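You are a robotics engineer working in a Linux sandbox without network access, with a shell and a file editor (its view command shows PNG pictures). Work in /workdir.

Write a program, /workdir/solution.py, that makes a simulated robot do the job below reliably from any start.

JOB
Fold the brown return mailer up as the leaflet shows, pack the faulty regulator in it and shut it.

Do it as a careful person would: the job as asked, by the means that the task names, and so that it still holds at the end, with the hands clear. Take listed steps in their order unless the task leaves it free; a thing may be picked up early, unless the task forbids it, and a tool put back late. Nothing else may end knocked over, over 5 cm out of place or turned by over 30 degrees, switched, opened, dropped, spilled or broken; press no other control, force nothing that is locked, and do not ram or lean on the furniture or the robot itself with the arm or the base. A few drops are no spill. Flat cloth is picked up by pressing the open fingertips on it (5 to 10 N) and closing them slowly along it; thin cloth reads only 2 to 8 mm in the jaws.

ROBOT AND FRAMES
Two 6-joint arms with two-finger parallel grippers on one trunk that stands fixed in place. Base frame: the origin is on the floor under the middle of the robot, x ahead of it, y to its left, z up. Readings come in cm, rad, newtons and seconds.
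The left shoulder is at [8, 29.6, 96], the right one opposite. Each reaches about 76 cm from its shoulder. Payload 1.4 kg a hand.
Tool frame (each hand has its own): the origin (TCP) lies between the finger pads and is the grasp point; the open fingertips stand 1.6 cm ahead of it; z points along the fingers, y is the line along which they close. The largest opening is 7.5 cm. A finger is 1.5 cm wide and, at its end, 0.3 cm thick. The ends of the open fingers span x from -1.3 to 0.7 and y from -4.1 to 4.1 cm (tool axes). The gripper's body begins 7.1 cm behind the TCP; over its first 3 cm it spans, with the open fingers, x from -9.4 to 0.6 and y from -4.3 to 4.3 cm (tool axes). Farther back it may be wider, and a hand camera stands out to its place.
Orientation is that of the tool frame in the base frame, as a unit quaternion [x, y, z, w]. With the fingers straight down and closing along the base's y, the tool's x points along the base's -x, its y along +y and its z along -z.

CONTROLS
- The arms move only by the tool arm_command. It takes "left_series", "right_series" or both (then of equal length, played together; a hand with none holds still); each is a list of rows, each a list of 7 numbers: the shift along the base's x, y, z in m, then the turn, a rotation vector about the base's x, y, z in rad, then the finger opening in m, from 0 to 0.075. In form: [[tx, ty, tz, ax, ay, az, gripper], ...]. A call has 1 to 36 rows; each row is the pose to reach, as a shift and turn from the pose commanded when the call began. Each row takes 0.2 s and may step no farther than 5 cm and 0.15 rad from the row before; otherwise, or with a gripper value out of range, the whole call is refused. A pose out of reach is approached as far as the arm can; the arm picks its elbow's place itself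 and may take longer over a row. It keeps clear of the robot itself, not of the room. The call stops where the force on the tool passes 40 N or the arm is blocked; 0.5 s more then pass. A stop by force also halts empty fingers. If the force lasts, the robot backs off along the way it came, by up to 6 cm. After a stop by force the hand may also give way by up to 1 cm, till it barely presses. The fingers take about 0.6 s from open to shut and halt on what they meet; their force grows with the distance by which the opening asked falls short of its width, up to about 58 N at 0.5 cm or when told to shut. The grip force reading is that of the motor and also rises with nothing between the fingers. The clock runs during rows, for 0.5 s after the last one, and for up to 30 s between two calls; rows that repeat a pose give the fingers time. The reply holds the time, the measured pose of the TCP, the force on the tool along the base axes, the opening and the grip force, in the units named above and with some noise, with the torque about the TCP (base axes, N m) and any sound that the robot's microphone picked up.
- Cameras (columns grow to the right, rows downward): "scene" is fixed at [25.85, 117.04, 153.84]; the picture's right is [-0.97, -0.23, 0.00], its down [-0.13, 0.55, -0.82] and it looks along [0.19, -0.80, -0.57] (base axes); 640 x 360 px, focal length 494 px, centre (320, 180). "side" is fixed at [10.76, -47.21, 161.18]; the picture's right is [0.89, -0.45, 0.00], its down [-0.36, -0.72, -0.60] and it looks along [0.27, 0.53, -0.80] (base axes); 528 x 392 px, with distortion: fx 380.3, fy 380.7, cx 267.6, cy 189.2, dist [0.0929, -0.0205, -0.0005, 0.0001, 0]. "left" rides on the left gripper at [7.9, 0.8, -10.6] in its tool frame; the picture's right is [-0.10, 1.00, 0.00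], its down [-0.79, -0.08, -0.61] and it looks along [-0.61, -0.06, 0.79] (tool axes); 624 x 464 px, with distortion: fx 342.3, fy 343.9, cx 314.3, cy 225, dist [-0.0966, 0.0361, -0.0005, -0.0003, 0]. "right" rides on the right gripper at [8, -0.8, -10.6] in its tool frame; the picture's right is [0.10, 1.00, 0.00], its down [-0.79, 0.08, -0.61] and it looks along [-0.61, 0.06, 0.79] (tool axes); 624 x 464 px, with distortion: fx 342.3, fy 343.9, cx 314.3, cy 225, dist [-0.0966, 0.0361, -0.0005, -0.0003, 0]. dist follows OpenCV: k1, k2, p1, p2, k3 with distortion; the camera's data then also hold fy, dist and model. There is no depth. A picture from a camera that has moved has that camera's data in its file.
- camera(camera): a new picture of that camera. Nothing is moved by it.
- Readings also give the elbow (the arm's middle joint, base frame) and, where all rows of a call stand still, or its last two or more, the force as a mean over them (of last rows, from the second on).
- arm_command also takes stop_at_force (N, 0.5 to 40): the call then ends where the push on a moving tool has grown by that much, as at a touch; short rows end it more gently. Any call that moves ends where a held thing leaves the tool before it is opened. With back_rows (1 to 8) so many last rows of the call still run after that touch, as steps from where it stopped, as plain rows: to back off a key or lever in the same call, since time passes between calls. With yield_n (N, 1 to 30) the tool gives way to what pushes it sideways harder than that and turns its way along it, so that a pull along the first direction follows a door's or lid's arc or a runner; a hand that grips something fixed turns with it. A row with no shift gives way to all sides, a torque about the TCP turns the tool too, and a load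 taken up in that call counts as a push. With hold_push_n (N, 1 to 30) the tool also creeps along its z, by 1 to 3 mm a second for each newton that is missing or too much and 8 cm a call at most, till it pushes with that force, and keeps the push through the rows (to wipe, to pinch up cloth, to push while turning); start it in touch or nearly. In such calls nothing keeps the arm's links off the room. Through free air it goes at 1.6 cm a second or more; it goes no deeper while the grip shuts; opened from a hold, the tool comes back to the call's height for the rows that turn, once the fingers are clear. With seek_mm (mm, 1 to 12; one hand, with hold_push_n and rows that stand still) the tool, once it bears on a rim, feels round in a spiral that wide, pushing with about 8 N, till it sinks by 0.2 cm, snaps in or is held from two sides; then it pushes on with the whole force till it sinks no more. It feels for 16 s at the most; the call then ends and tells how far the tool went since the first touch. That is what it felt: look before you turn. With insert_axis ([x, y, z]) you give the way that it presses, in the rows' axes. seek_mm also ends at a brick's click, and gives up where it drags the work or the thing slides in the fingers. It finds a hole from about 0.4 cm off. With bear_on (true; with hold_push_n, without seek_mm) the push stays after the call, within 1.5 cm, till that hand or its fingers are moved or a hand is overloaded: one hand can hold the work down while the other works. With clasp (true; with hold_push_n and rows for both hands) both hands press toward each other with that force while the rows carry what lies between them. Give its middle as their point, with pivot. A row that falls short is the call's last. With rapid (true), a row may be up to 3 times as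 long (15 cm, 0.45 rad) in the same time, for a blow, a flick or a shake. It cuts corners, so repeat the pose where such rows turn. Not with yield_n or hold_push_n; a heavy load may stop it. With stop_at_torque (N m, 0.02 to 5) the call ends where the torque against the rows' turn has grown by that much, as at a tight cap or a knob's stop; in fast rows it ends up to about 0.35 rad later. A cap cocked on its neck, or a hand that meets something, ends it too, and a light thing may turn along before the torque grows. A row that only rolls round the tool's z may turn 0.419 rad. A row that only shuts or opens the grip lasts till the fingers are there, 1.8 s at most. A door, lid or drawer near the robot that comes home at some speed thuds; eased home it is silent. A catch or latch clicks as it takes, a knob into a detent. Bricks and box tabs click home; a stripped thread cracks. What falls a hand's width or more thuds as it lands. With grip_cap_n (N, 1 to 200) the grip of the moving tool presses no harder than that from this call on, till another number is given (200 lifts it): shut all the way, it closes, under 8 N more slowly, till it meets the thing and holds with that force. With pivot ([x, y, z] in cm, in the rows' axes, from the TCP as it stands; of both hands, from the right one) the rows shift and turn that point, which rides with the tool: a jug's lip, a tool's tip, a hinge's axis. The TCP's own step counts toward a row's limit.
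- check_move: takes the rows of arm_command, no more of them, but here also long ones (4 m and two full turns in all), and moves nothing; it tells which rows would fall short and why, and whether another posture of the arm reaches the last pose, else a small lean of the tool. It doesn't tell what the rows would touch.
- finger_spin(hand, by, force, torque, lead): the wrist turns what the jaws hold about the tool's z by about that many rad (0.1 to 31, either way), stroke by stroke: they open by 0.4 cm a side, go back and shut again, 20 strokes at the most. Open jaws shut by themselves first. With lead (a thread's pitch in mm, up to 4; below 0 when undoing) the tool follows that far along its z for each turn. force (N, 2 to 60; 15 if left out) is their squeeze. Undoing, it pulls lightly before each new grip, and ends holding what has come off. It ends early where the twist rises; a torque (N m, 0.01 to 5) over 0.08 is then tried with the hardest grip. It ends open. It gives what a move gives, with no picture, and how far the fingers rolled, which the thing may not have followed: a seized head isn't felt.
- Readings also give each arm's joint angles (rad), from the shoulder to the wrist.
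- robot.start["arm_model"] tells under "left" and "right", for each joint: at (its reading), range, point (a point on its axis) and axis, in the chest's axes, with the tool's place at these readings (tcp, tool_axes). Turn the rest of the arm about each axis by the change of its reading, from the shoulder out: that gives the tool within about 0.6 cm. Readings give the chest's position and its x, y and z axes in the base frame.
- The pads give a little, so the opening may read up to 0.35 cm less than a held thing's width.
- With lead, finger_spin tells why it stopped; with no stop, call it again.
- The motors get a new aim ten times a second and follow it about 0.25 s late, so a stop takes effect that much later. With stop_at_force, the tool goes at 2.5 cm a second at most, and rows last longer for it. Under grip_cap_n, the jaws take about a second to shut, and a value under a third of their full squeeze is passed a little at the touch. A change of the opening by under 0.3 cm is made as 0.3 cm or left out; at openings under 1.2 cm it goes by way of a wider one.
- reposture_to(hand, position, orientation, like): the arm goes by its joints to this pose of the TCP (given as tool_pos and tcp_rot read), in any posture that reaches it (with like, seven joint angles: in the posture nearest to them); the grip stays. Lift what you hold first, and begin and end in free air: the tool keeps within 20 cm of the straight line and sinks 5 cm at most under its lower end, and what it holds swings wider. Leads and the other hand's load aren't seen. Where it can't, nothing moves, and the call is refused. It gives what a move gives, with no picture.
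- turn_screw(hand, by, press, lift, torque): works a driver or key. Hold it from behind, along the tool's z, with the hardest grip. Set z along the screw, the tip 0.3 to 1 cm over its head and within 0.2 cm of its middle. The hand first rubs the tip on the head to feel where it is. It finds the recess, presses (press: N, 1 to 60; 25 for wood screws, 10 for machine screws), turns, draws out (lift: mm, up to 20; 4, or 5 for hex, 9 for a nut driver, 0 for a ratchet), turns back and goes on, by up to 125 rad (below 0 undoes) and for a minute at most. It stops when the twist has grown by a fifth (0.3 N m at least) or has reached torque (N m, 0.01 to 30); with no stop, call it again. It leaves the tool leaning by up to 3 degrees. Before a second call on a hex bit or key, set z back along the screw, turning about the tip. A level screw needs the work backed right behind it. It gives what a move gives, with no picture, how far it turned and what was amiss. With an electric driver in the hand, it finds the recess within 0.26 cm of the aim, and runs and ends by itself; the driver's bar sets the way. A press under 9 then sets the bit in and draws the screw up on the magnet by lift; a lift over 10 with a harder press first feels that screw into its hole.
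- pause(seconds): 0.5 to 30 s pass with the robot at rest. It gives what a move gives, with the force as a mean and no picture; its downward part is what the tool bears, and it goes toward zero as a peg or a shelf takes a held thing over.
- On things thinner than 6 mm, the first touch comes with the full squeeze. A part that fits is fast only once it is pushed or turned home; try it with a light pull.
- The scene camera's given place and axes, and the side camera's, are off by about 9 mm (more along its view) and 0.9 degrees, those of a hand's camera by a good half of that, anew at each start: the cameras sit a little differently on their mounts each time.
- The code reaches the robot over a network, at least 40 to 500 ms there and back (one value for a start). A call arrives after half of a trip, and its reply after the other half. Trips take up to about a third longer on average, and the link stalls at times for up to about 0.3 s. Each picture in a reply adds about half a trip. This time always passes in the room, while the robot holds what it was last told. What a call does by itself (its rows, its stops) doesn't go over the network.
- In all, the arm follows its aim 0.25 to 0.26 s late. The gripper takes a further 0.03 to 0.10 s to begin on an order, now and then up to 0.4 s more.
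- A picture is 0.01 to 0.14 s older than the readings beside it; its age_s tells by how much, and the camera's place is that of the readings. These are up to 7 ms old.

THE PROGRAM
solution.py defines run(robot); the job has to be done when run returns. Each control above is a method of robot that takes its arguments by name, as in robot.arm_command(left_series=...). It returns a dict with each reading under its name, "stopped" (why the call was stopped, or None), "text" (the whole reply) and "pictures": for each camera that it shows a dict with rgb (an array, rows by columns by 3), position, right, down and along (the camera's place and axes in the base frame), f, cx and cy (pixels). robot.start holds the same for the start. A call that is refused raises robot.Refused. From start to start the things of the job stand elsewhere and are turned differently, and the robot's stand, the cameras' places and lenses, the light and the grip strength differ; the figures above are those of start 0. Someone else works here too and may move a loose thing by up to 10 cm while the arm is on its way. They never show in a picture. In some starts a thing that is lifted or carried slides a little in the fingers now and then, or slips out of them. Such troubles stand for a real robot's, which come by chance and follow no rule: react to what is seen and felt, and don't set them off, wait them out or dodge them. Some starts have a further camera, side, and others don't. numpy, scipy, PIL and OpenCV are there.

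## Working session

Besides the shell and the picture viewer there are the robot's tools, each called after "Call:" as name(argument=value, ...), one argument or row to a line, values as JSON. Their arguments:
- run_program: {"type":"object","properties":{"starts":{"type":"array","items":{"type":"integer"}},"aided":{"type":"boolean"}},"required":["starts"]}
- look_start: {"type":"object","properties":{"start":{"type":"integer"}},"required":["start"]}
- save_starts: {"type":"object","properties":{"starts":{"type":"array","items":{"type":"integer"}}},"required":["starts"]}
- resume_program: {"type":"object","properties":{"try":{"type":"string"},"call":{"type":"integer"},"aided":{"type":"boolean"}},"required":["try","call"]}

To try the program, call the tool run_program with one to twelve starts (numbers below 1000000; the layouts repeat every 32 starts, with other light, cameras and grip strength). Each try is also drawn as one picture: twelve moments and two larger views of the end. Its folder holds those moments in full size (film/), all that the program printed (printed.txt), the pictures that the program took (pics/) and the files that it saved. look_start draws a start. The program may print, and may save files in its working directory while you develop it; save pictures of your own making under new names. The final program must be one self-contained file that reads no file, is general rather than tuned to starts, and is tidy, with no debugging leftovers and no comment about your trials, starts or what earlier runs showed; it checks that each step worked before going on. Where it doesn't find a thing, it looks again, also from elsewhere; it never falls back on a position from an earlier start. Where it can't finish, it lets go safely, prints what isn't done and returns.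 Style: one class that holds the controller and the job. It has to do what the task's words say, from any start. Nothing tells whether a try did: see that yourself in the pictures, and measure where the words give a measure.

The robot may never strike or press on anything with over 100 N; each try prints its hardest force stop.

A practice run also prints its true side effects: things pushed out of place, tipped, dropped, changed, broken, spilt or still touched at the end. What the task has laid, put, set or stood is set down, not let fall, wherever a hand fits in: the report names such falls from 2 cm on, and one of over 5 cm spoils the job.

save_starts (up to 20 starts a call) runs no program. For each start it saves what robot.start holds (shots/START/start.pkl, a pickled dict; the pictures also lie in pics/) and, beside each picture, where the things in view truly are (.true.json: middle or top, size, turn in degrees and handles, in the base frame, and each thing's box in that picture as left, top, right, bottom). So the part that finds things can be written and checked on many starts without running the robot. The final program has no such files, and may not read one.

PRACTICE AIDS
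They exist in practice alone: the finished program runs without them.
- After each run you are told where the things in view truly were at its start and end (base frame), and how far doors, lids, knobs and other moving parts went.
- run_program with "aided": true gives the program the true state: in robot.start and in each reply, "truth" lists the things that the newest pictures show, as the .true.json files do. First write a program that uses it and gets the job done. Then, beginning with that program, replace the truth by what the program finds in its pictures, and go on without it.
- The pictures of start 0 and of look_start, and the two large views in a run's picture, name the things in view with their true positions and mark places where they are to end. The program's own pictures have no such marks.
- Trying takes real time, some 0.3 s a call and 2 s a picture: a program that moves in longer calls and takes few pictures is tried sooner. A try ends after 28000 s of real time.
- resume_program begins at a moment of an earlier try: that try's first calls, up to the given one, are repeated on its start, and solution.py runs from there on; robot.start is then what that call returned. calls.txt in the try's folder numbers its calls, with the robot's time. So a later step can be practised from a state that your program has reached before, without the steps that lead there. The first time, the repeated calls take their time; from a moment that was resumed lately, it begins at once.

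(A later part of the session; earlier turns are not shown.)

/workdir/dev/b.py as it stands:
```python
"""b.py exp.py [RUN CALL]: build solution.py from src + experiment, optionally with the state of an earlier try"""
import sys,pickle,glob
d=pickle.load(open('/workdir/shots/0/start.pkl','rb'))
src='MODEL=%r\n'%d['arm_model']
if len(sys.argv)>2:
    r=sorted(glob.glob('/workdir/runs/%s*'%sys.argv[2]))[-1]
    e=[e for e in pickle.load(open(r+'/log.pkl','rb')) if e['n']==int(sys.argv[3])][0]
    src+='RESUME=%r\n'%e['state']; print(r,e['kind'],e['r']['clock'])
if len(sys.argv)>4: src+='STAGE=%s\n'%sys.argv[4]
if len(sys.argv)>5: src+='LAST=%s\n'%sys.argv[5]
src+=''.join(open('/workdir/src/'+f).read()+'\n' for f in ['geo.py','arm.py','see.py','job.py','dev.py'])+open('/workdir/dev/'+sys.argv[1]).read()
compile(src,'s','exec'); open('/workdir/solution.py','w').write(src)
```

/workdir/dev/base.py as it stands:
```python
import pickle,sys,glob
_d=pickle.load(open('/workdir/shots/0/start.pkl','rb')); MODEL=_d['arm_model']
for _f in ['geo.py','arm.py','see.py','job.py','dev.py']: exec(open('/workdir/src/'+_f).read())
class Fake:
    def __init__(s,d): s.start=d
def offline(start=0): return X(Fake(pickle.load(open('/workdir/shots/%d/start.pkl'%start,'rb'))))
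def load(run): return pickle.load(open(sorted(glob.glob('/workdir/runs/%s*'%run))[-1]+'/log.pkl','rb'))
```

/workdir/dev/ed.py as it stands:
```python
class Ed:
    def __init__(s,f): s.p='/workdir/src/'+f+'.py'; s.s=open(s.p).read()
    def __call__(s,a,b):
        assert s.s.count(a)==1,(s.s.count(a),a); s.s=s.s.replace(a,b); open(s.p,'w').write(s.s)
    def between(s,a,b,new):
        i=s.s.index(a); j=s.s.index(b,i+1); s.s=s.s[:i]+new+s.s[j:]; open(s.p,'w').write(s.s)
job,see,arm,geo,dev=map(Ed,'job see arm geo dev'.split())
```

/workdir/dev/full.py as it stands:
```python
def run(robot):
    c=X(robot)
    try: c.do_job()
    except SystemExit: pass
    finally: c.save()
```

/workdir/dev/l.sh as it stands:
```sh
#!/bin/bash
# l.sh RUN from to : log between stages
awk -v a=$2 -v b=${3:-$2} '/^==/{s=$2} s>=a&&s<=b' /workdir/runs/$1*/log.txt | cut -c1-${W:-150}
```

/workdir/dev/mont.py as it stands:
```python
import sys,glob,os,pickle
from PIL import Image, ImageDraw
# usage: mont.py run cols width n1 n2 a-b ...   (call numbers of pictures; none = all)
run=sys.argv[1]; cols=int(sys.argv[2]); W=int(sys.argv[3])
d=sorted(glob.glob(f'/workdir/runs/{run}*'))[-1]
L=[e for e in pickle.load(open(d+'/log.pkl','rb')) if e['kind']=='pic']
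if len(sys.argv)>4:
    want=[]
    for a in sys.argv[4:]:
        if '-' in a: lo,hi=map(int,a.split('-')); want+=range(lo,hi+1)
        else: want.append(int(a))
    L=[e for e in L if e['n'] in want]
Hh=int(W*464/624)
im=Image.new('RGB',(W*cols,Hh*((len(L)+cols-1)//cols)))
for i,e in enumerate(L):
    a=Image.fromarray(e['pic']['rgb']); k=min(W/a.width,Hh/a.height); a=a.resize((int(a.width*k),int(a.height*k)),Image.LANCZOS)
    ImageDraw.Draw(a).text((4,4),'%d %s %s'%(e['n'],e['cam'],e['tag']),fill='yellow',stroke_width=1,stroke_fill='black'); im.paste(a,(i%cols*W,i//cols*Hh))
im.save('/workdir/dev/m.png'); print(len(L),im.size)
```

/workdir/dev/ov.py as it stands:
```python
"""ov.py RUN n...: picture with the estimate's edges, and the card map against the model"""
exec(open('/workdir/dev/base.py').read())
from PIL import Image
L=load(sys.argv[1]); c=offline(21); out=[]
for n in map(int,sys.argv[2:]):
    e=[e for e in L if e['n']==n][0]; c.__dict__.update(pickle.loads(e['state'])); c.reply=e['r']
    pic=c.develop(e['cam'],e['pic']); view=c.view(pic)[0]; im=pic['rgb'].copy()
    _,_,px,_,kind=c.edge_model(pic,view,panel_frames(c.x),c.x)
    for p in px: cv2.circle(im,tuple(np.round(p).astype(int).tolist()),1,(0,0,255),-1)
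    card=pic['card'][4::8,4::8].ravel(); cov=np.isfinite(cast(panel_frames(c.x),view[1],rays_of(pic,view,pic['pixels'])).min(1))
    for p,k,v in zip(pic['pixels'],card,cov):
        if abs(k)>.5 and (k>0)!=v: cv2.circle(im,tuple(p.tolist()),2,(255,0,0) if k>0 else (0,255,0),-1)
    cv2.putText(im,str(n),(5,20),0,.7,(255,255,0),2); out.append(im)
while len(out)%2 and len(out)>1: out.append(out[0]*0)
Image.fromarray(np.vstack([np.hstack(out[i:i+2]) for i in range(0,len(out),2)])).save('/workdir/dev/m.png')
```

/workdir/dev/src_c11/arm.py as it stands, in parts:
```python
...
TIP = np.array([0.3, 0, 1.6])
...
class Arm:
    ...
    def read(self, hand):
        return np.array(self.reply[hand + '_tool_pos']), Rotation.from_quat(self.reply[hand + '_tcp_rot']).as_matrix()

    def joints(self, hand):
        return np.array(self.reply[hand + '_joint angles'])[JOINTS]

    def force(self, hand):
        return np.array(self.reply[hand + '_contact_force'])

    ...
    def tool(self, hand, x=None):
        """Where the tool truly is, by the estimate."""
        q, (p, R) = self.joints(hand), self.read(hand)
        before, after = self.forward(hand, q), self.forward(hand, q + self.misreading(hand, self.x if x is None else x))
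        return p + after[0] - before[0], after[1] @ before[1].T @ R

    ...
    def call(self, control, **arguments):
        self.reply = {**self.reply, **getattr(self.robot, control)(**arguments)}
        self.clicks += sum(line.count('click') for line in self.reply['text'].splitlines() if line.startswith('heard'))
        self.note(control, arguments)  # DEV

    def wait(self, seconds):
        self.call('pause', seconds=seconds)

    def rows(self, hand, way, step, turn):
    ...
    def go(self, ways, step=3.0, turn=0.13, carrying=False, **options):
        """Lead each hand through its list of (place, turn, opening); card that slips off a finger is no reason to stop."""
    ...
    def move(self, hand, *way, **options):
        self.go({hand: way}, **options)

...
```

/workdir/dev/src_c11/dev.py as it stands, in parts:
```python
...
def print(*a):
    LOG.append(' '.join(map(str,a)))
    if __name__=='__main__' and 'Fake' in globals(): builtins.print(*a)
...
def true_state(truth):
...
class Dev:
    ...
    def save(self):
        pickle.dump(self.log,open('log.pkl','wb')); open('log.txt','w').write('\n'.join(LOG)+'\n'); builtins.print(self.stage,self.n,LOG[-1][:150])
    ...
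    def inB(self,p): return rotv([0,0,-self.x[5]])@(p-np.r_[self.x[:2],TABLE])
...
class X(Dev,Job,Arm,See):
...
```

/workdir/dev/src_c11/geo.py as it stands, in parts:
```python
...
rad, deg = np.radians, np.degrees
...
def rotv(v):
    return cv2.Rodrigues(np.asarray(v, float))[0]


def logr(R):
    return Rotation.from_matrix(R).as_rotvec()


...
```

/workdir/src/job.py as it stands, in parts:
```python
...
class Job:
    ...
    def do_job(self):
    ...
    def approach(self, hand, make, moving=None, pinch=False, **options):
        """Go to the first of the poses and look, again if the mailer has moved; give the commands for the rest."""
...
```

Call:
resume_program(
  try="086_start31",
  call=190,
  aided=true,
)

```text
start 31: the program ran to its end; ended at 515 s after 38 calls; force stops 0; side effects: rp mailer front is still touched; picture: runs/087_start31/film.png
truly, at the start (base frame, cm): brown return mailer middle [46.9, 12.7, 74.1], turned -75.0 degrees; faulty regulator middle [40.1, -25.2, 76.0], turned 173.0 degrees; brown return mailer inside top [47.3, 12.8, 74.3], turned -75.0 degrees; brown return mailer left front ear middle [36.0, 21.6, 74.1], turned to -0.0 degrees (shut 90.0, open 0.0); brown return mailer front wall middle [39.0, 10.5, 74.1], turned to 0.0 degrees (shut 90.0, open 0.0); brown return mailer left outer wall middle [43.7, 24.3, 74.1], turned to -0.0 degrees (shut 90.0, open 0.0); brown return mailer left wall top middle [42.9, 27.2, 74.1], turned to 0.0 degrees (shut 90.0, open 0.0); brown return mailer left inner wall middle [42.2, 30.0, 74.1], turned to 0.0 degrees (shut 90.0, open 0.0); brown return mailer right front ear middle [42.1, -0.5, 74.1], turned to -0.0 degrees (shut 90.0, open 0.0); regulator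 tray middle [40.5, -25.3, 74.7], turned 173.0 degrees; brown return mailer left back ear middle [51.8, 26.0, 74.1], turned to 0.0 degrees (shut 90.0, open 0.0); brown return mailer right inner wall middle [51.7, -4.5, 74.1], turned to 0.0 degrees (shut 90.0, open 0.0); brown return mailer back wall middle [55.0, 14.9, 74.1], turned to -0.0 degrees (shut 90.0, open 0.0); brown return mailer right wall top middle [50.9, -1.7, 74.1], turned to 0.0 degrees (shut 90.0, open 0.0); brown return mailer right outer wall middle [50.1, 1.2, 74.1], turned to -0.0 degrees (shut 90.0, open 0.0); brown return mailer left lid wing middle [60.2, 26.9, 74.1], turned to 0.0 degrees (shut 90.0, open 0.0)
truly, at the end (base frame, cm): brown return mailer middle [42.7, 12.0, 74.1], turned -81.0 degrees; faulty regulator middle [40.1, -25.2, 76.0], turned 173.0 degrees; brown return mailer inside top [43.1, 12.1, 74.3], turned -81.0 degrees; brown return mailer front wall middle [37.1, 11.2, 76.8], turned to 89.7 degrees (shut 90.0, open 0.0); brown return mailer right wall top middle [45.0, -2.8, 74.2], turned to -0.0 degrees (shut 90.0, open 0.0); brown return mailer right inner wall middle [45.4, -5.7, 74.3], turned to -0.0 degrees (shut 90.0, open 0.0); brown return mailer left front ear middle [35.4, 22.5, 76.7], turned to 0.0 degrees (shut 90.0, open 0.0); brown return mailer right outer wall middle [44.5, 0.2, 74.2], turned to 0.8 degrees (shut 90.0, open 0.0); brown return mailer right back ear middle [47.8, 3.8, 77.2], turned to 91.5 degrees (shut 90.0, open 0.0); brown return mailer right front ear middle [40.9, 2.7, 76.7], turned to 91.6 degrees (shut 90.0, open 0.0); brown return mailer left outer wall middle [40.9, 23.9, 74.2], turned to 0.4 degrees (shut 90.0, open 0.0); brown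 return mailer right lid wing middle [52.1, 3.2, 84.8], turned to 0.3 degrees (shut 90.0, open 0.0); brown return mailer left wall top middle [40.4, 26.8, 74.2], turned to 0.2 degrees (shut 90.0, open 0.0); brown return mailer back wall middle [48.9, 13.0, 76.8], turned to 77.3 degrees (shut 90.0, open 0.0); brown return mailer left back ear middle [48.2, 24.2, 76.4], turned to -26.0 degrees (shut 90.0, open 0.0); brown return mailer left inner wall middle [40.0, 29.7, 74.2], turned to -0.0 degrees (shut 90.0, open 0.0)
truly, parts that move: brown return mailer left front ear turns from 90 (shut) to 0 (open) degrees: -0 at the start, -0 to 0.6 on the way, 0 at the end; brown return mailer front wall turns from 90 (shut) to 0 (open) degrees: 0 at the start, 0 to 96.9 on the way, 89.7 at the end; brown return mailer left outer wall turns from 90 (shut) to 0 (open) degrees: -0 at the start, -0 to 1 on the way, 0.4 at the end; brown return mailer left wall top turns from 90 (shut) to 0 (open) degrees: 0 at the start, 0 to 0.4 on the way, 0.2 at the end; brown return mailer left inner wall turns from 90 (shut) to 0 (open) degrees: 0 at the start, 0 to 0 on the way, -0 at the end; brown return mailer right front ear turns from 90 (shut) to 0 (open) degrees: -0 at the start, -0 to 154.1 on the way, 91.6 at the end; brown return mailer left back ear turns from 90 (shut) to 0 (open) degrees: 0 at the start, -57.1 to 0.3 on the way, -26 at the end; brown return mailer right inner wall turns from 90 (shut) to 0 (open) degrees: 0 at the start, 0 to 0 on the way, -0 at the end
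9 228 #228 r (42.3 10.6 -83) err(-0.4 -1.4 -1.8) backearR 92 | back=78 backearR=93 1076/14 92%264 s6
```

```bash
cd /workdir && cat runs/087_start31/log.txt | cut -c1-170; python3 dev/mont.py 087_start31 3 520 193-209
```

```text
== 9 folding the crease "backearR" 190
#193 r (42.6 10.6 -83) err(-0.1 -1.4 -1.7)  |  585/21 88%168 s5 
#195 0 back 85 lid 0 wingR 0 backearR -26 tilt 0.0 tip [12.1  9.5  1.8] F [  2. -11.   2.] 0.0
#197 1 back 86 lid 0 wingR 0 backearR -20 tilt 0.0 tip [12.6  5.7  1.6] F [-1.  8. -2.] 0.0
#199 2 back 86 lid 0 wingR 0 backearR 13 tilt 0.0 tip [12.5  5.1  1.9] F [-1. 10. -4.] 0.0
#201 3 back 86 lid 0 wingR 0 backearR 23 tilt 0.0 tip [12.3  4.4  2. ] F [ 0.  6. -3.] 0.0
#203 4 back 86 lid 0 wingR 0 backearR 32 tilt 0.0 tip [12.1  3.9  2.2] F [ 0.  8. -5.] 0.0
#205 5 back 86 lid 0 wingR 0 backearR 45 tilt 0.0 tip [11.7  3.1  2.3] F [-0.  7. -5.] 0.0
#207 6 back 86 lid 0 wingR 0 backearR 57 tilt 0.0 tip [11.1  2.6  2.2] F [ 0.  6. -2.] 0.0
#209 7 back 86 lid 0 wingR 0 backearR 68 tilt 0.0 tip [10.5  2.2  2.3] F [ 0.  5. -2.] 0.0
#211 8 back 86 lid 0 wingR 0 backearR 80 tilt 0.0 tip [9.8 2.1 2.4] F [0. 2. 1.] 0.0
#213 9 back 86 lid 0 wingR 0 backearR 92 tilt 0.0 tip [9.  2.  2.4] F [ 1.  4. -1.] 0.0
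#215 10 back 86 lid 0 wingR 0 backearR 106 tilt 0.0 tip [8.2 2.1 2.7] F [ 2. -4.  2.] 0.0
#217 11 back 86 lid 0 wingR 0 backearR 117 tilt 0.0 tip [7.5 2.3 2.4] F [ 1. -0. -3.] 0.0
#219 12 back 80 lid 0 wingR 0 backearR 128 tilt 0.0 tip [6.9 2.6 2.3] F [ 1.  2. -4.] 0.0
#221 13 back 78 lid 0 wingR 0 backearR 139 tilt 0.0 tip [6.5 3.  2.4] F [ 0.  4. -3.] 0.0
#223 14 back 77 lid 0 wingR 0 backearR 153 tilt 0.0 tip [6.  3.5 2.6] F [ 2. -3.  1.] 0.0
#225 peek r  back 77 backearR 154 F [ 1.38 -1.88  1.5 ] w 0.0
#228 r (42.3 10.6 -83) err(-0.4 -1.4 -1.8) backearR 92 | back=78 backearR=93 1076/14 92%264 s6 
9 (1560, 1158)
```

View /workdir/dev/m.png

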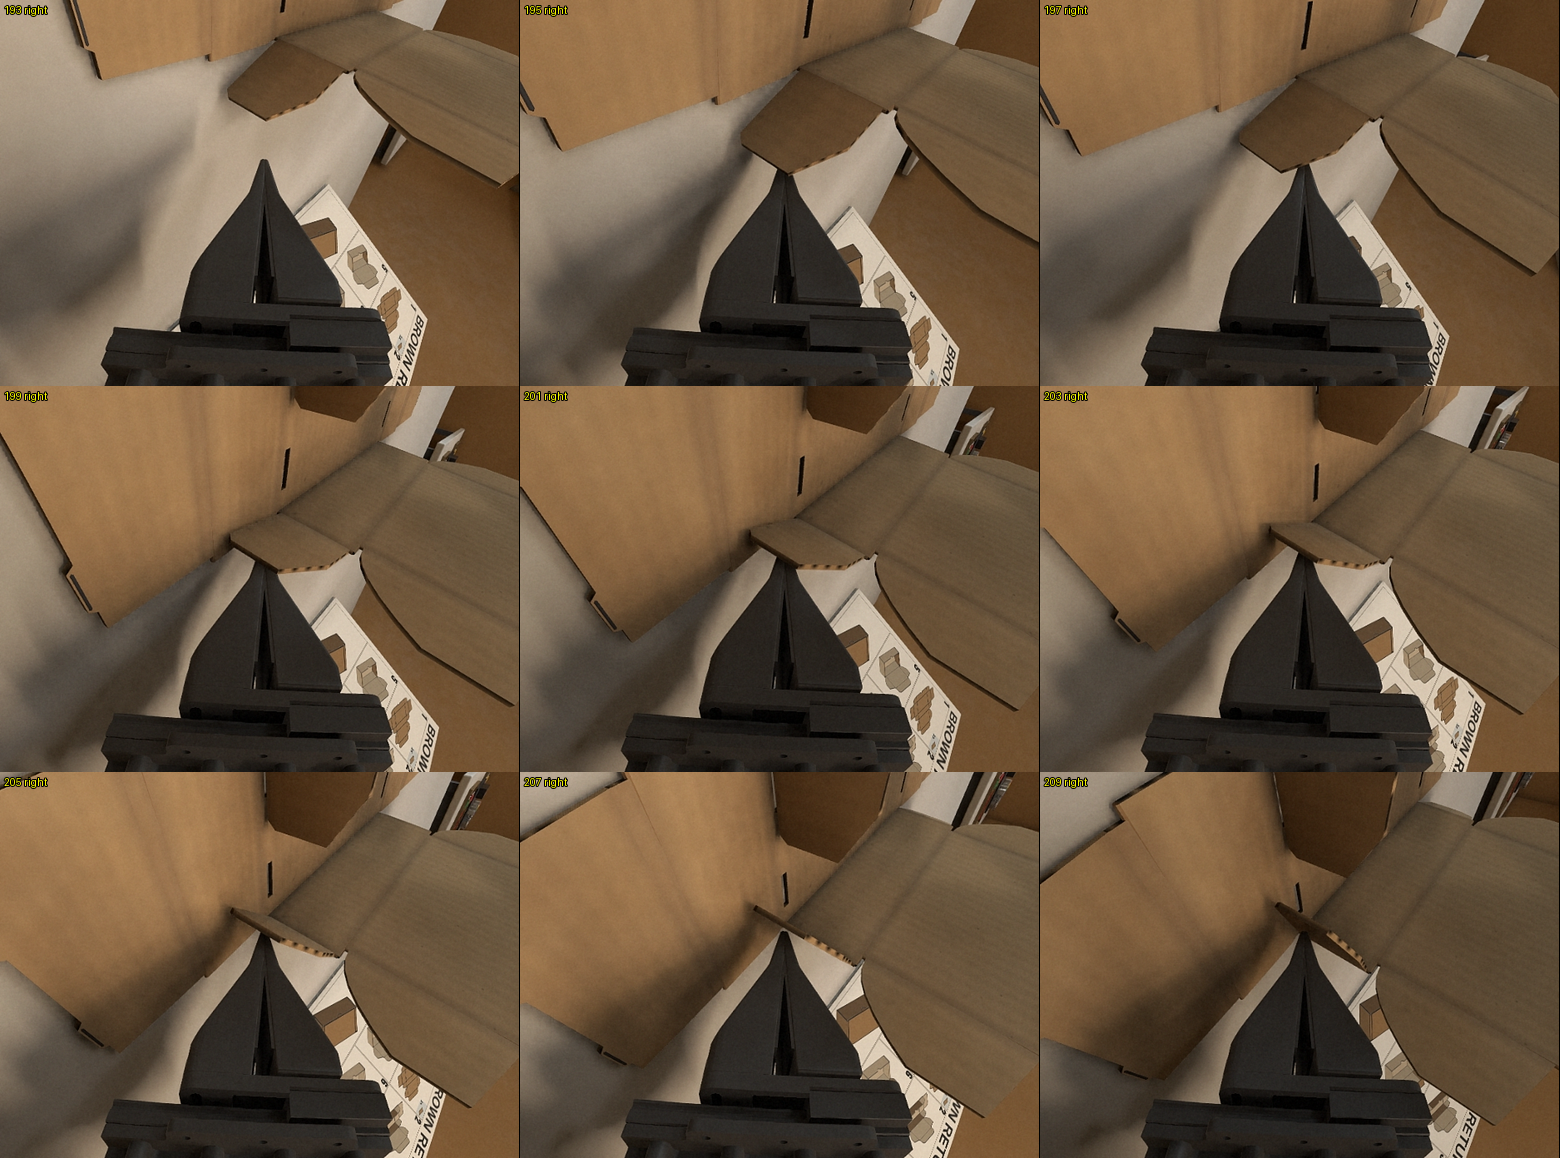

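```bash
cd /workdir && cat > dev/e1.py <<'EOF'
exec(open('/workdir/dev/ed.py').read())
arm.between("    def rows(self, hand, way, step, turn):","    def go(self",'''    def rows(self, hand, way, step, turn):
        """The way in short steps, resting at its corners, which the trailing arm would cut."""
        (p0, R0), g0, rows, pace = self.aim[hand], self.opening[hand], [], np.zeros(3)
        for p1, R1, g1 in way:
            p1, R1, g1 = p0 if p1 is None else p1, R0 if R1 is None else R1, g0 if g1 is None else g1
            swing = logr(R1 @ R0.T)
            count = int(max(1, np.ceil(np.linalg.norm(p1 - p0) / step), np.ceil(np.linalg.norm(swing) / turn)))
            before, pace = pace, (p1 - p0) / count
            speeds = np.linalg.norm([before, pace], axis=1)
            if speeds.min() > 0.5 and before @ pace < 0.75 * speeds.prod():
                rows += [(p0, R0, g0)] * 2
            rows += [(p0 + (p1 - p0) * s, rotv(swing * s) @ R0, g0 + (g1 - g0) * s) for s in np.arange(1, count + 1) / count]
            p0, R0, g0 = p1, R1, g1
        return rows

''')
job("""        way = self.approach(hand, poses, name)
        self.move(hand, *way[:-4])""","""        way = self.approach(hand, poses, name)
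        self.move(hand, *way[:-4], step=1.5)""")
EOF
python3 dev/e1.py; (echo "ATTEMPTS=1"; cat dev/full.py) > dev/one.py; python3 dev/b.py one.py 086_start31 190 9 11; bash dev/l.sh 086_start27 7 7 | cut -c1-150; bash dev/l.sh 086_start27 13 13 | cut -c1-150;  bash dev/l.sh 086_start30 4 4 | cut -c1-150
```

```text
/workdir/runs/086_start31 pic 473.5
== 7 folding the crease "front" 163
#166 l (43.9 15.4 1) err(0.6 0.1 -0.4)  |  511/7 94%227 s2 
   pinch 0.22
   plan right front tilt 4 margin 0.66 gap -1.9 19 27
#170 r (43.6 15.5 1) err(0.3 0.3 -1.0)  |  532/7 96%216 s4 
   plan right front tilt 4 margin 0.65 gap -2.2 19 27
#173 peek r tilt 12 back 79 lid -5 F [-1.33 -2.18  2.6 ] w 6.47
   pinch 0.7
#180 peek r  front 72 back 87 lid 0 tuck 18 backearL -30 F [-3.11 -0.66 16.5 ] w 0.85
#183 r (43.8 18.1 0) err(-0.1 0.4 -1.5) front 41 | front=40 529/7 95%168 s49 f0.17
   not yet folding the crease "front" [40]
#186 l (44.1 18.0 1) err(0.2 0.3 -1.0)  |  591/1 91%240 s5 
   pinch 0.22
   plan right front tilt 4 margin 0.36 gap -0.3 19 27
#190 r (43.9 18.0 -0) err(0.1 0.4 -1.2)  |  343/4 96%182 s3 
   plan right front tilt 4 margin 0.35 gap -0.5 19 27
#193 peek r tilt 2 back 84 F [-1.1 -4.1  2.6] w 6.47
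   pinch 0.26
#200 peek r  front 96 F [-2.2 -1.8 10.5] w 0.26
#203 r (44.3 18.7 -0) err(0.1 0.2 -0.7) front 56 | front=56 562/5 97%183 s9 
== 13 rolling in a side wall 306
#309 l (44.3 14.7 -84) err(0.3 0.3 -0.5)  | front=90 782/33 86%245 s6 
#313 r (44.2 14.3 -84) err(0.2 -0.1 -0.5)  |  825/2 92%188 s8 
   pinch 0.22
#318 l (42.0 11.4 -84) err(0.1 0.2 -0.1)  |  658/26 84%266 s6 f0.34
#321 l (42.0 11.3 -84) err(0.1 0.1 -0.5)  |  470/0 92%258 s5 
#327 peek l  outerL 90 topL 99 innerL 40 frontearL 96 F [-0.17  0.32  3.6 ] w 3.66
#329 peek l  topL 69 innerL 111 frontearL 90 F [ 0.96 -0.4   9.3 ] w 0.85
#332 peek l  topL 74 innerL 106 F [-2.01 -5.83 19.7 ] w 0.89
#334 peek l  topL 80 innerL 101 F [-2.34 -7.1  29.3 ] w 0.89
  #335 ['heard: click, click', 'stopped in row 3 (left hand): the force on the tool passed its limit at 44 N (the readings are from after the ']
Trouble while rolling in a side wall: stopped in row 3 (left hand): the force on the tool passed its limit at 44 N (the readings are from after the st
   at #335 <lambda>>lock_side>roll_in>move>go
#341 r (41.9 11.5 -84) err(0.2 0.0 -1.0) innerL 97 | front=91 topL!(82)=93 749/4 82%245 s7 
#346 l (41.9 11.8 -84) err(0.2 0.3 -0.7)  | outerL=89 topL!(82)=91 innerL=93 683/2 87%383 s5 f0.59
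#350 l (41.6 11.6 -83) err(-0.1 0.1 -0.4)  | outerL=90 topL!(82)=59 innerL!(97)=87 615/18 88%411 s1 f0.58
#353 l (41.6 11.6 -84) err(-0.1 0.1 -0.4)  | topL!(82)=61 innerL!(97)=85 1085/2 91%228 s4 
#356 peek l  topL 94 innerL 86 F [-0.25 -2.19 24.1 ] w 0.0
== 4 folding the crease "tuck" 114
  goal [43.   15.    0.05] [40.54 19.   -1.43] edge 32.5
#117 l (42.9 15.4 -1) err(-0.0 -0.1 -0.5)  |  1427/140 75%171 s2 
#121 peek l  tuck 13 F [ 2.12  4.24 12.5 ] w 4.14
#124 l (43.0 15.5 -1) err(-0.0 -0.0 -0.4)  | tuck=11 1285/132 61%139 s1 
   not yet folding the crease "tuck" [11]
```

Call:
resume_program(
  try="086_start31",
  call=190,
  aided=true,
)

```text
start 31: the program ran to its end; ended at 512 s after 14 calls; force stops 0; side effects: none; picture: runs/088_start31/film.png
truly, at the start (base frame, cm): brown return mailer middle [46.9, 12.7, 74.1], turned -75.0 degrees; faulty regulator middle [40.1, -25.2, 76.0], turned 173.0 degrees; brown return mailer inside top [47.3, 12.8, 74.3], turned -75.0 degrees; brown return mailer left front ear middle [36.0, 21.6, 74.1], turned to -0.0 degrees (shut 90.0, open 0.0); brown return mailer front wall middle [39.0, 10.5, 74.1], turned to 0.0 degrees (shut 90.0, open 0.0); brown return mailer left outer wall middle [43.7, 24.3, 74.1], turned to -0.0 degrees (shut 90.0, open 0.0); brown return mailer left wall top middle [42.9, 27.2, 74.1], turned to 0.0 degrees (shut 90.0, open 0.0); brown return mailer left inner wall middle [42.2, 30.0, 74.1], turned to 0.0 degrees (shut 90.0, open 0.0); brown return mailer right front ear middle [42.1, -0.5, 74.1], turned to -0.0 degrees (shut 90.0, open 0.0); regulator tray middle [40.5, -25.3, 74.7], turned 173.0 degrees; brown return mailer left back ear middle [51.8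, 26.0, 74.1], turned to 0.0 degrees (shut 90.0, open 0.0); brown return mailer right inner wall middle [51.7, -4.5, 74.1], turned to 0.0 degrees (shut 90.0, open 0.0); brown return mailer back wall middle [55.0, 14.9, 74.1], turned to -0.0 degrees (shut 90.0, open 0.0); brown return mailer right wall top middle [50.9, -1.7, 74.1], turned to 0.0 degrees (shut 90.0, open 0.0); brown return mailer right outer wall middle [50.1, 1.2, 74.1], turned to -0.0 degrees (shut 90.0, open 0.0); brown return mailer left lid wing middle [60.2, 26.9, 74.1], turned to 0.0 degrees (shut 90.0, open 0.0)
truly, at the end (base frame, cm): brown return mailer middle [43.7, 12.7, 74.1], turned -82.0 degrees; faulty regulator middle [40.1, -25.2, 76.0], turned 173.0 degrees; brown return mailer inside top [44.1, 12.8, 74.3], turned -82.0 degrees; regulator tray middle [40.5, -25.3, 74.7], turned 173.0 degrees; brown return mailer left inner wall middle [41.2, 30.5, 74.2], turned to -0.0 degrees (shut 90.0, open 0.0); brown return mailer left wall top middle [41.6, 27.6, 74.2], turned to 0.2 degrees (shut 90.0, open 0.0); brown return mailer left front ear middle [35.1, 23.1, 76.3], turned to 0.0 degrees (shut 90.0, open 0.0); brown return mailer left lid wing middle [50.0, 23.9, 84.9], turned to 0.3 degrees (shut 90.0, open 0.0); brown return mailer left outer wall middle [42.0, 24.6, 74.2], turned to 0.3 degrees (shut 90.0, open 0.0); brown return mailer left back ear middle [49.3, 24.8, 76.4], turned to -25.9 degrees (shut 90.0, open 0.0); brown return mailer tuck flap middle [52.3, 14.0, 92.4], turned to 17.3 degrees (shut 90.0, open 0.0); brown return mailer front wall middle [36.7, 11.7, 76.3], turned to 56.4 degrees (shut 90.0, open 0.0); brown return mailer lid middle [51.4, 13.8, 84.7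], turned to 0.1 degrees (shut 90.0, open 0.0); brown return mailer back wall middle [49.9, 13.6, 76.8], turned to 78.5 degrees (shut 90.0, open 0.0)
truly, parts that move: brown return mailer left front ear turns from 90 (shut) to 0 (open) degrees: -0 at the start, -0 to -0 on the way, 0 at the end; brown return mailer front wall turns from 90 (shut) to 0 (open) degrees: 0 at the start, 0 to 90.4 on the way, 56.4 at the end; brown return mailer left outer wall turns from 90 (shut) to 0 (open) degrees: -0 at the start, -0 to 0.4 on the way, 0.3 at the end; brown return mailer left wall top turns from 90 (shut) to 0 (open) degrees: 0 at the start, 0 to 0.3 on the way, 0.2 at the end; brown return mailer left inner wall turns from 90 (shut) to 0 (open) degrees: 0 at the start, 0 to 0 on the way, -0 at the end; brown return mailer right front ear turns from 90 (shut) to 0 (open) degrees: -0 at the start, -0 to 91.6 on the way, 91.5 at the end; brown return mailer left back ear turns from 90 (shut) to 0 (open) degrees: 0 at the start, -26.3 to 0 on the way, -25.9 at the end; brown return mailer right inner wall turns from 90 (shut) to 0 (open) degrees: 0 at the start, 0 to 0 on the way, -0 at the end
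9 204 #203 l (43.2 11.2 -84) err(-0.5 -1.5 -1.9) front 56 | front=57 1232/54 82%178 s12
```

```bash
cd /workdir && cat > dev/x.py <<'EOF'
ATTEMPTS=1
def run(robot):
    c=X(robot); move=c.move
    def split(hand,*way,**o):
        import sys
        if len(way)<8 or sys._getframe(2).f_code.co_name!='fold_ear': return move(hand,*way,**o)
        a,b=way[0],way[1]
        fine=[a]+[(a[0]+(b[0]-a[0])*s,rotv(logr(b[1]@a[1].T)*s)@a[1],0) for s in np.linspace(0,1,6)[1:]]+list(way[2:5])
        for i,w in enumerate(fine):
            t=c.reply['clock']; move(hand,w,**o); t=c.reply['clock']-t; p0,R0=c.tool(hand)
            c.wait(.6)
            c.call('camera',camera=hand); pose,ang=true_state(c.truth); p,R=c.tool(hand)
            print('#%d'%c.n,i,'dt %.1f'%t,' '.join('%s %.0f'%(k,ang[k]) for k in ('back','backearR') if k in ang),'tip',c.inB(p0+R0@TIP).round(1),c.inB(p+R@TIP).round(1),'q',deg(c.joints(hand)).round(),'F',(rotv([0,0,-c.x[5]])@c.force(hand)).round(0),c.reply[hand+'_moment'],c.reply[hand+'_elbow'])
        raise SystemExit
    X.move=lambda s,*a,**o: split(*a,**o)
    try: c.do_job()
    except SystemExit: pass
    finally: c.save()
EOF
python3 dev/b.py x.py 086_start31 190 9 9
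```

```text
/workdir/runs/086_start31 pic 473.5
```

Call:
resume_program(
  try="086_start31",
  call=190,
  aided=true,
)

```text
start 31: the program ran to its end; ended at 507 s after 30 calls; force stops 0; side effects: rp mailer front is still touched; rp mailer right back ear is still touched; picture: runs/089_start31/film.png
truly, at the start (base frame, cm): brown return mailer middle [46.9, 12.7, 74.1], turned -75.0 degrees; faulty regulator middle [40.1, -25.2, 76.0], turned 173.0 degrees; brown return mailer inside top [47.3, 12.8, 74.3], turned -75.0 degrees; brown return mailer left front ear middle [36.0, 21.6, 74.1], turned to -0.0 degrees (shut 90.0, open 0.0); brown return mailer front wall middle [39.0, 10.5, 74.1], turned to 0.0 degrees (shut 90.0, open 0.0); brown return mailer left outer wall middle [43.7, 24.3, 74.1], turned to -0.0 degrees (shut 90.0, open 0.0); brown return mailer left wall top middle [42.9, 27.2, 74.1], turned to 0.0 degrees (shut 90.0, open 0.0); brown return mailer left inner wall middle [42.2, 30.0, 74.1], turned to 0.0 degrees (shut 90.0, open 0.0); brown return mailer right front ear middle [42.1, -0.5, 74.1], turned to -0.0 degrees (shut 90.0, open 0.0); regulator tray middle [40.5, -25.3, 74.7], turned 173.0 degrees; brown return mailer left back ear middle [51.8, 26.0, 74.1], turned to 0.0 degrees (shut 90.0, open 0.0); brown return mailer right inner wall middle [51.7, -4.5, 74.1], turned to 0.0 degrees (shut 90.0, open 0.0); brown return mailer back wall middle [55.0, 14.9, 74.1], turned to -0.0 degrees (shut 90.0, open 0.0); brown return mailer right wall top middle [50.9, -1.7, 74.1], turned to 0.0 degrees (shut 90.0, open 0.0); brown return mailer right outer wall middle [50.1, 1.2, 74.1], turned to -0.0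 degrees (shut 90.0, open 0.0); brown return mailer left lid wing middle [60.2, 26.9, 74.1], turned to 0.0 degrees (shut 90.0, open 0.0)
truly, at the end (base frame, cm): brown return mailer middle [42.7, 12.0, 74.1], turned -81.0 degrees; faulty regulator middle [40.1, -25.2, 76.0], turned 173.0 degrees; brown return mailer inside top [43.1, 12.1, 74.3], turned -81.0 degrees; brown return mailer right back ear middle [48.8, 1.7, 76.7], turned to 32.2 degrees (shut 90.0, open 0.0); brown return mailer front wall middle [37.1, 11.2, 76.8], turned to 89.8 degrees (shut 90.0, open 0.0); brown return mailer right wall top middle [44.9, -2.8, 74.2], turned to -0.0 degrees (shut 90.0, open 0.0); brown return mailer right outer wall middle [44.5, 0.2, 74.2], turned to 0.8 degrees (shut 90.0, open 0.0); brown return mailer right inner wall middle [45.4, -5.7, 74.3], turned to -0.0 degrees (shut 90.0, open 0.0); brown return mailer left front ear middle [35.4, 22.5, 76.7], turned to 0.0 degrees (shut 90.0, open 0.0); brown return mailer right front ear middle [40.9, 2.7, 76.7], turned to 91.6 degrees (shut 90.0, open 0.0); brown return mailer right lid wing middle [50.4, 3.0, 85.0], turned to 0.3 degrees (shut 90.0, open 0.0); brown return mailer left outer wall middle [40.9, 23.9, 74.2], turned to 0.4 degrees (shut 90.0, open 0.0); brown return mailer back wall middle [48.4, 12.9, 76.8], turned to 86.7 degrees (shut 90.0, open 0.0); brown return mailer left wall top middle [40.4, 26.8, 74.2], turned to 0.2 degrees (shut 90.0, open 0.0); brown return mailer left back ear middle [47.8, 24.1, 76.6], turned to -26.0 degrees (shut 90.0, open 0.0); brown return mailer lid middle [48.9, 13.0, 84.9], turned to 0.3 degrees (shut 90.0, open 0.0)
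truly, parts that move: brown return mailer left front ear turns from 90 (shut) to 0 (open) degrees: -0 at the start, -0 to -0 on the way, 0 at the end; brown return mailer front wall turns from 90 (shut) to 0 (open) degrees: 0 at the start, 0 to 89.8 on the way, 89.8 at the end; brown return mailer left outer wall turns from 90 (shut) to 0 (open) degrees: -0 at the start, -0 to 0.4 on the way, 0.4 at the end; brown return mailer left wall top turns from 90 (shut) to 0 (open) degrees: 0 at the start, 0 to 0.3 on the way, 0.2 at the end; brown return mailer left inner wall turns from 90 (shut) to 0 (open) degrees: 0 at the start, 0 to 0 on the way, 0 at the end; brown return mailer right front ear turns from 90 (shut) to 0 (open) degrees: -0 at the start, -0 to 91.6 on the way, 91.6 at the end; brown return mailer left back ear turns from 90 (shut) to 0 (open) degrees: 0 at the start, -26 to 0 on the way, -26 at the end; brown return mailer right inner wall turns from 90 (shut) to 0 (open) degrees: 0 at the start, 0 to 0 on the way, -0 at the end
9 220 #220 8 dt 1.4 back 87 backearR 32 tip [12.2  3.6  2.2] [12.2  3.6  2.2] q [20. 56. 90. -2. 43. 38.] F [-0.  6. -3.] [0.05, 0.01, 0.05] [28.4, -21.98,
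```

```bash
cd /workdir && cat runs/089_start31/log.txt | cut -c1-220; python3 dev/ov.py 089_start31 196 199 202 205 208 211
```

```text
== 9 folding the crease "backearR" 190
#193 r (42.6 10.6 -83) err(-0.1 -1.4 -1.7)  |  584/17 88%165 s6 
#196 0 dt 2.4 back 85 backearR -26 tip [12.   9.7  1.8] [12.   9.7  1.9] q [19. 80. 38. 36. 38. 24.] F [ 2. -9.  2.] [0.05, -0.08, 0.04] [32.49, -21.11, 100.71]
#199 1 dt 1.4 back 85 backearR -25 tip [12.1  8.8  1.7] [12.1  8.7  1.6] q [19. 77. 45. 34. 38. 24.] F [-1. 11. -3.] [0.02, 0.01, 0.03] [32.32, -21.09, 101.91]
#202 2 dt 1.6 back 85 backearR -20 tip [12.1  8.2  1.8] [12.1  8.1  1.7] q [19. 74. 50. 31. 38. 24.] F [ 0.  9. -3.] [0.03, 0.05, 0.04] [32.0, -21.21, 103.19]
#205 3 dt 1.5 back 86 backearR -14 tip [12.2  7.6  1.8] [12.3  7.5  1.8] q [19. 72. 55. 28. 38. 24.] F [-2.  9. -3.] [0.07, 0.04, 0.02] [31.7, -21.29, 104.19]
#208 4 dt 1.5 back 87 backearR -6 tip [12.5  6.7  2. ] [12.5  6.7  2. ] q [19. 69. 60. 26. 38. 24.] F [-1.  7. -3.] [0.0, 0.06, 0.04] [31.32, -21.51, 105.39]
#211 5 dt 1.6 back 87 backearR 3 tip [12.5  5.8  2.1] [12.5  5.8  2.1] q [19. 67. 65. 23. 38. 24.] F [-1.  2. -2.] [0.01, 0.03, -0.01] [30.9, -21.61, 106.41]
#214 6 dt 1.7 back 87 backearR 12 tip [12.6  5.   2.1] [12.6  5.   2.1] q [19. 62. 75. 14. 39. 29.] F [ 1.  6. -4.] [0.1, 0.04, 0.02] [30.11, -21.89, 108.18]
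#217 7 dt 1.5 back 87 backearR 22 tip [12.5  4.3  2.2] [12.5  4.2  2.2] q [19. 58. 84.  5. 41. 33.] F [-0.  5. -3.] [0.04, -0.02, 0.03] [29.11, -21.99, 109.82]
#220 8 dt 1.4 back 87 backearR 32 tip [12.2  3.6  2.2] [12.2  3.6  2.2] q [20. 56. 90. -2. 43. 38.] F [-0.  6. -3.] [0.05, 0.01, 0.05] [28.4, -21.98, 110.89]
```

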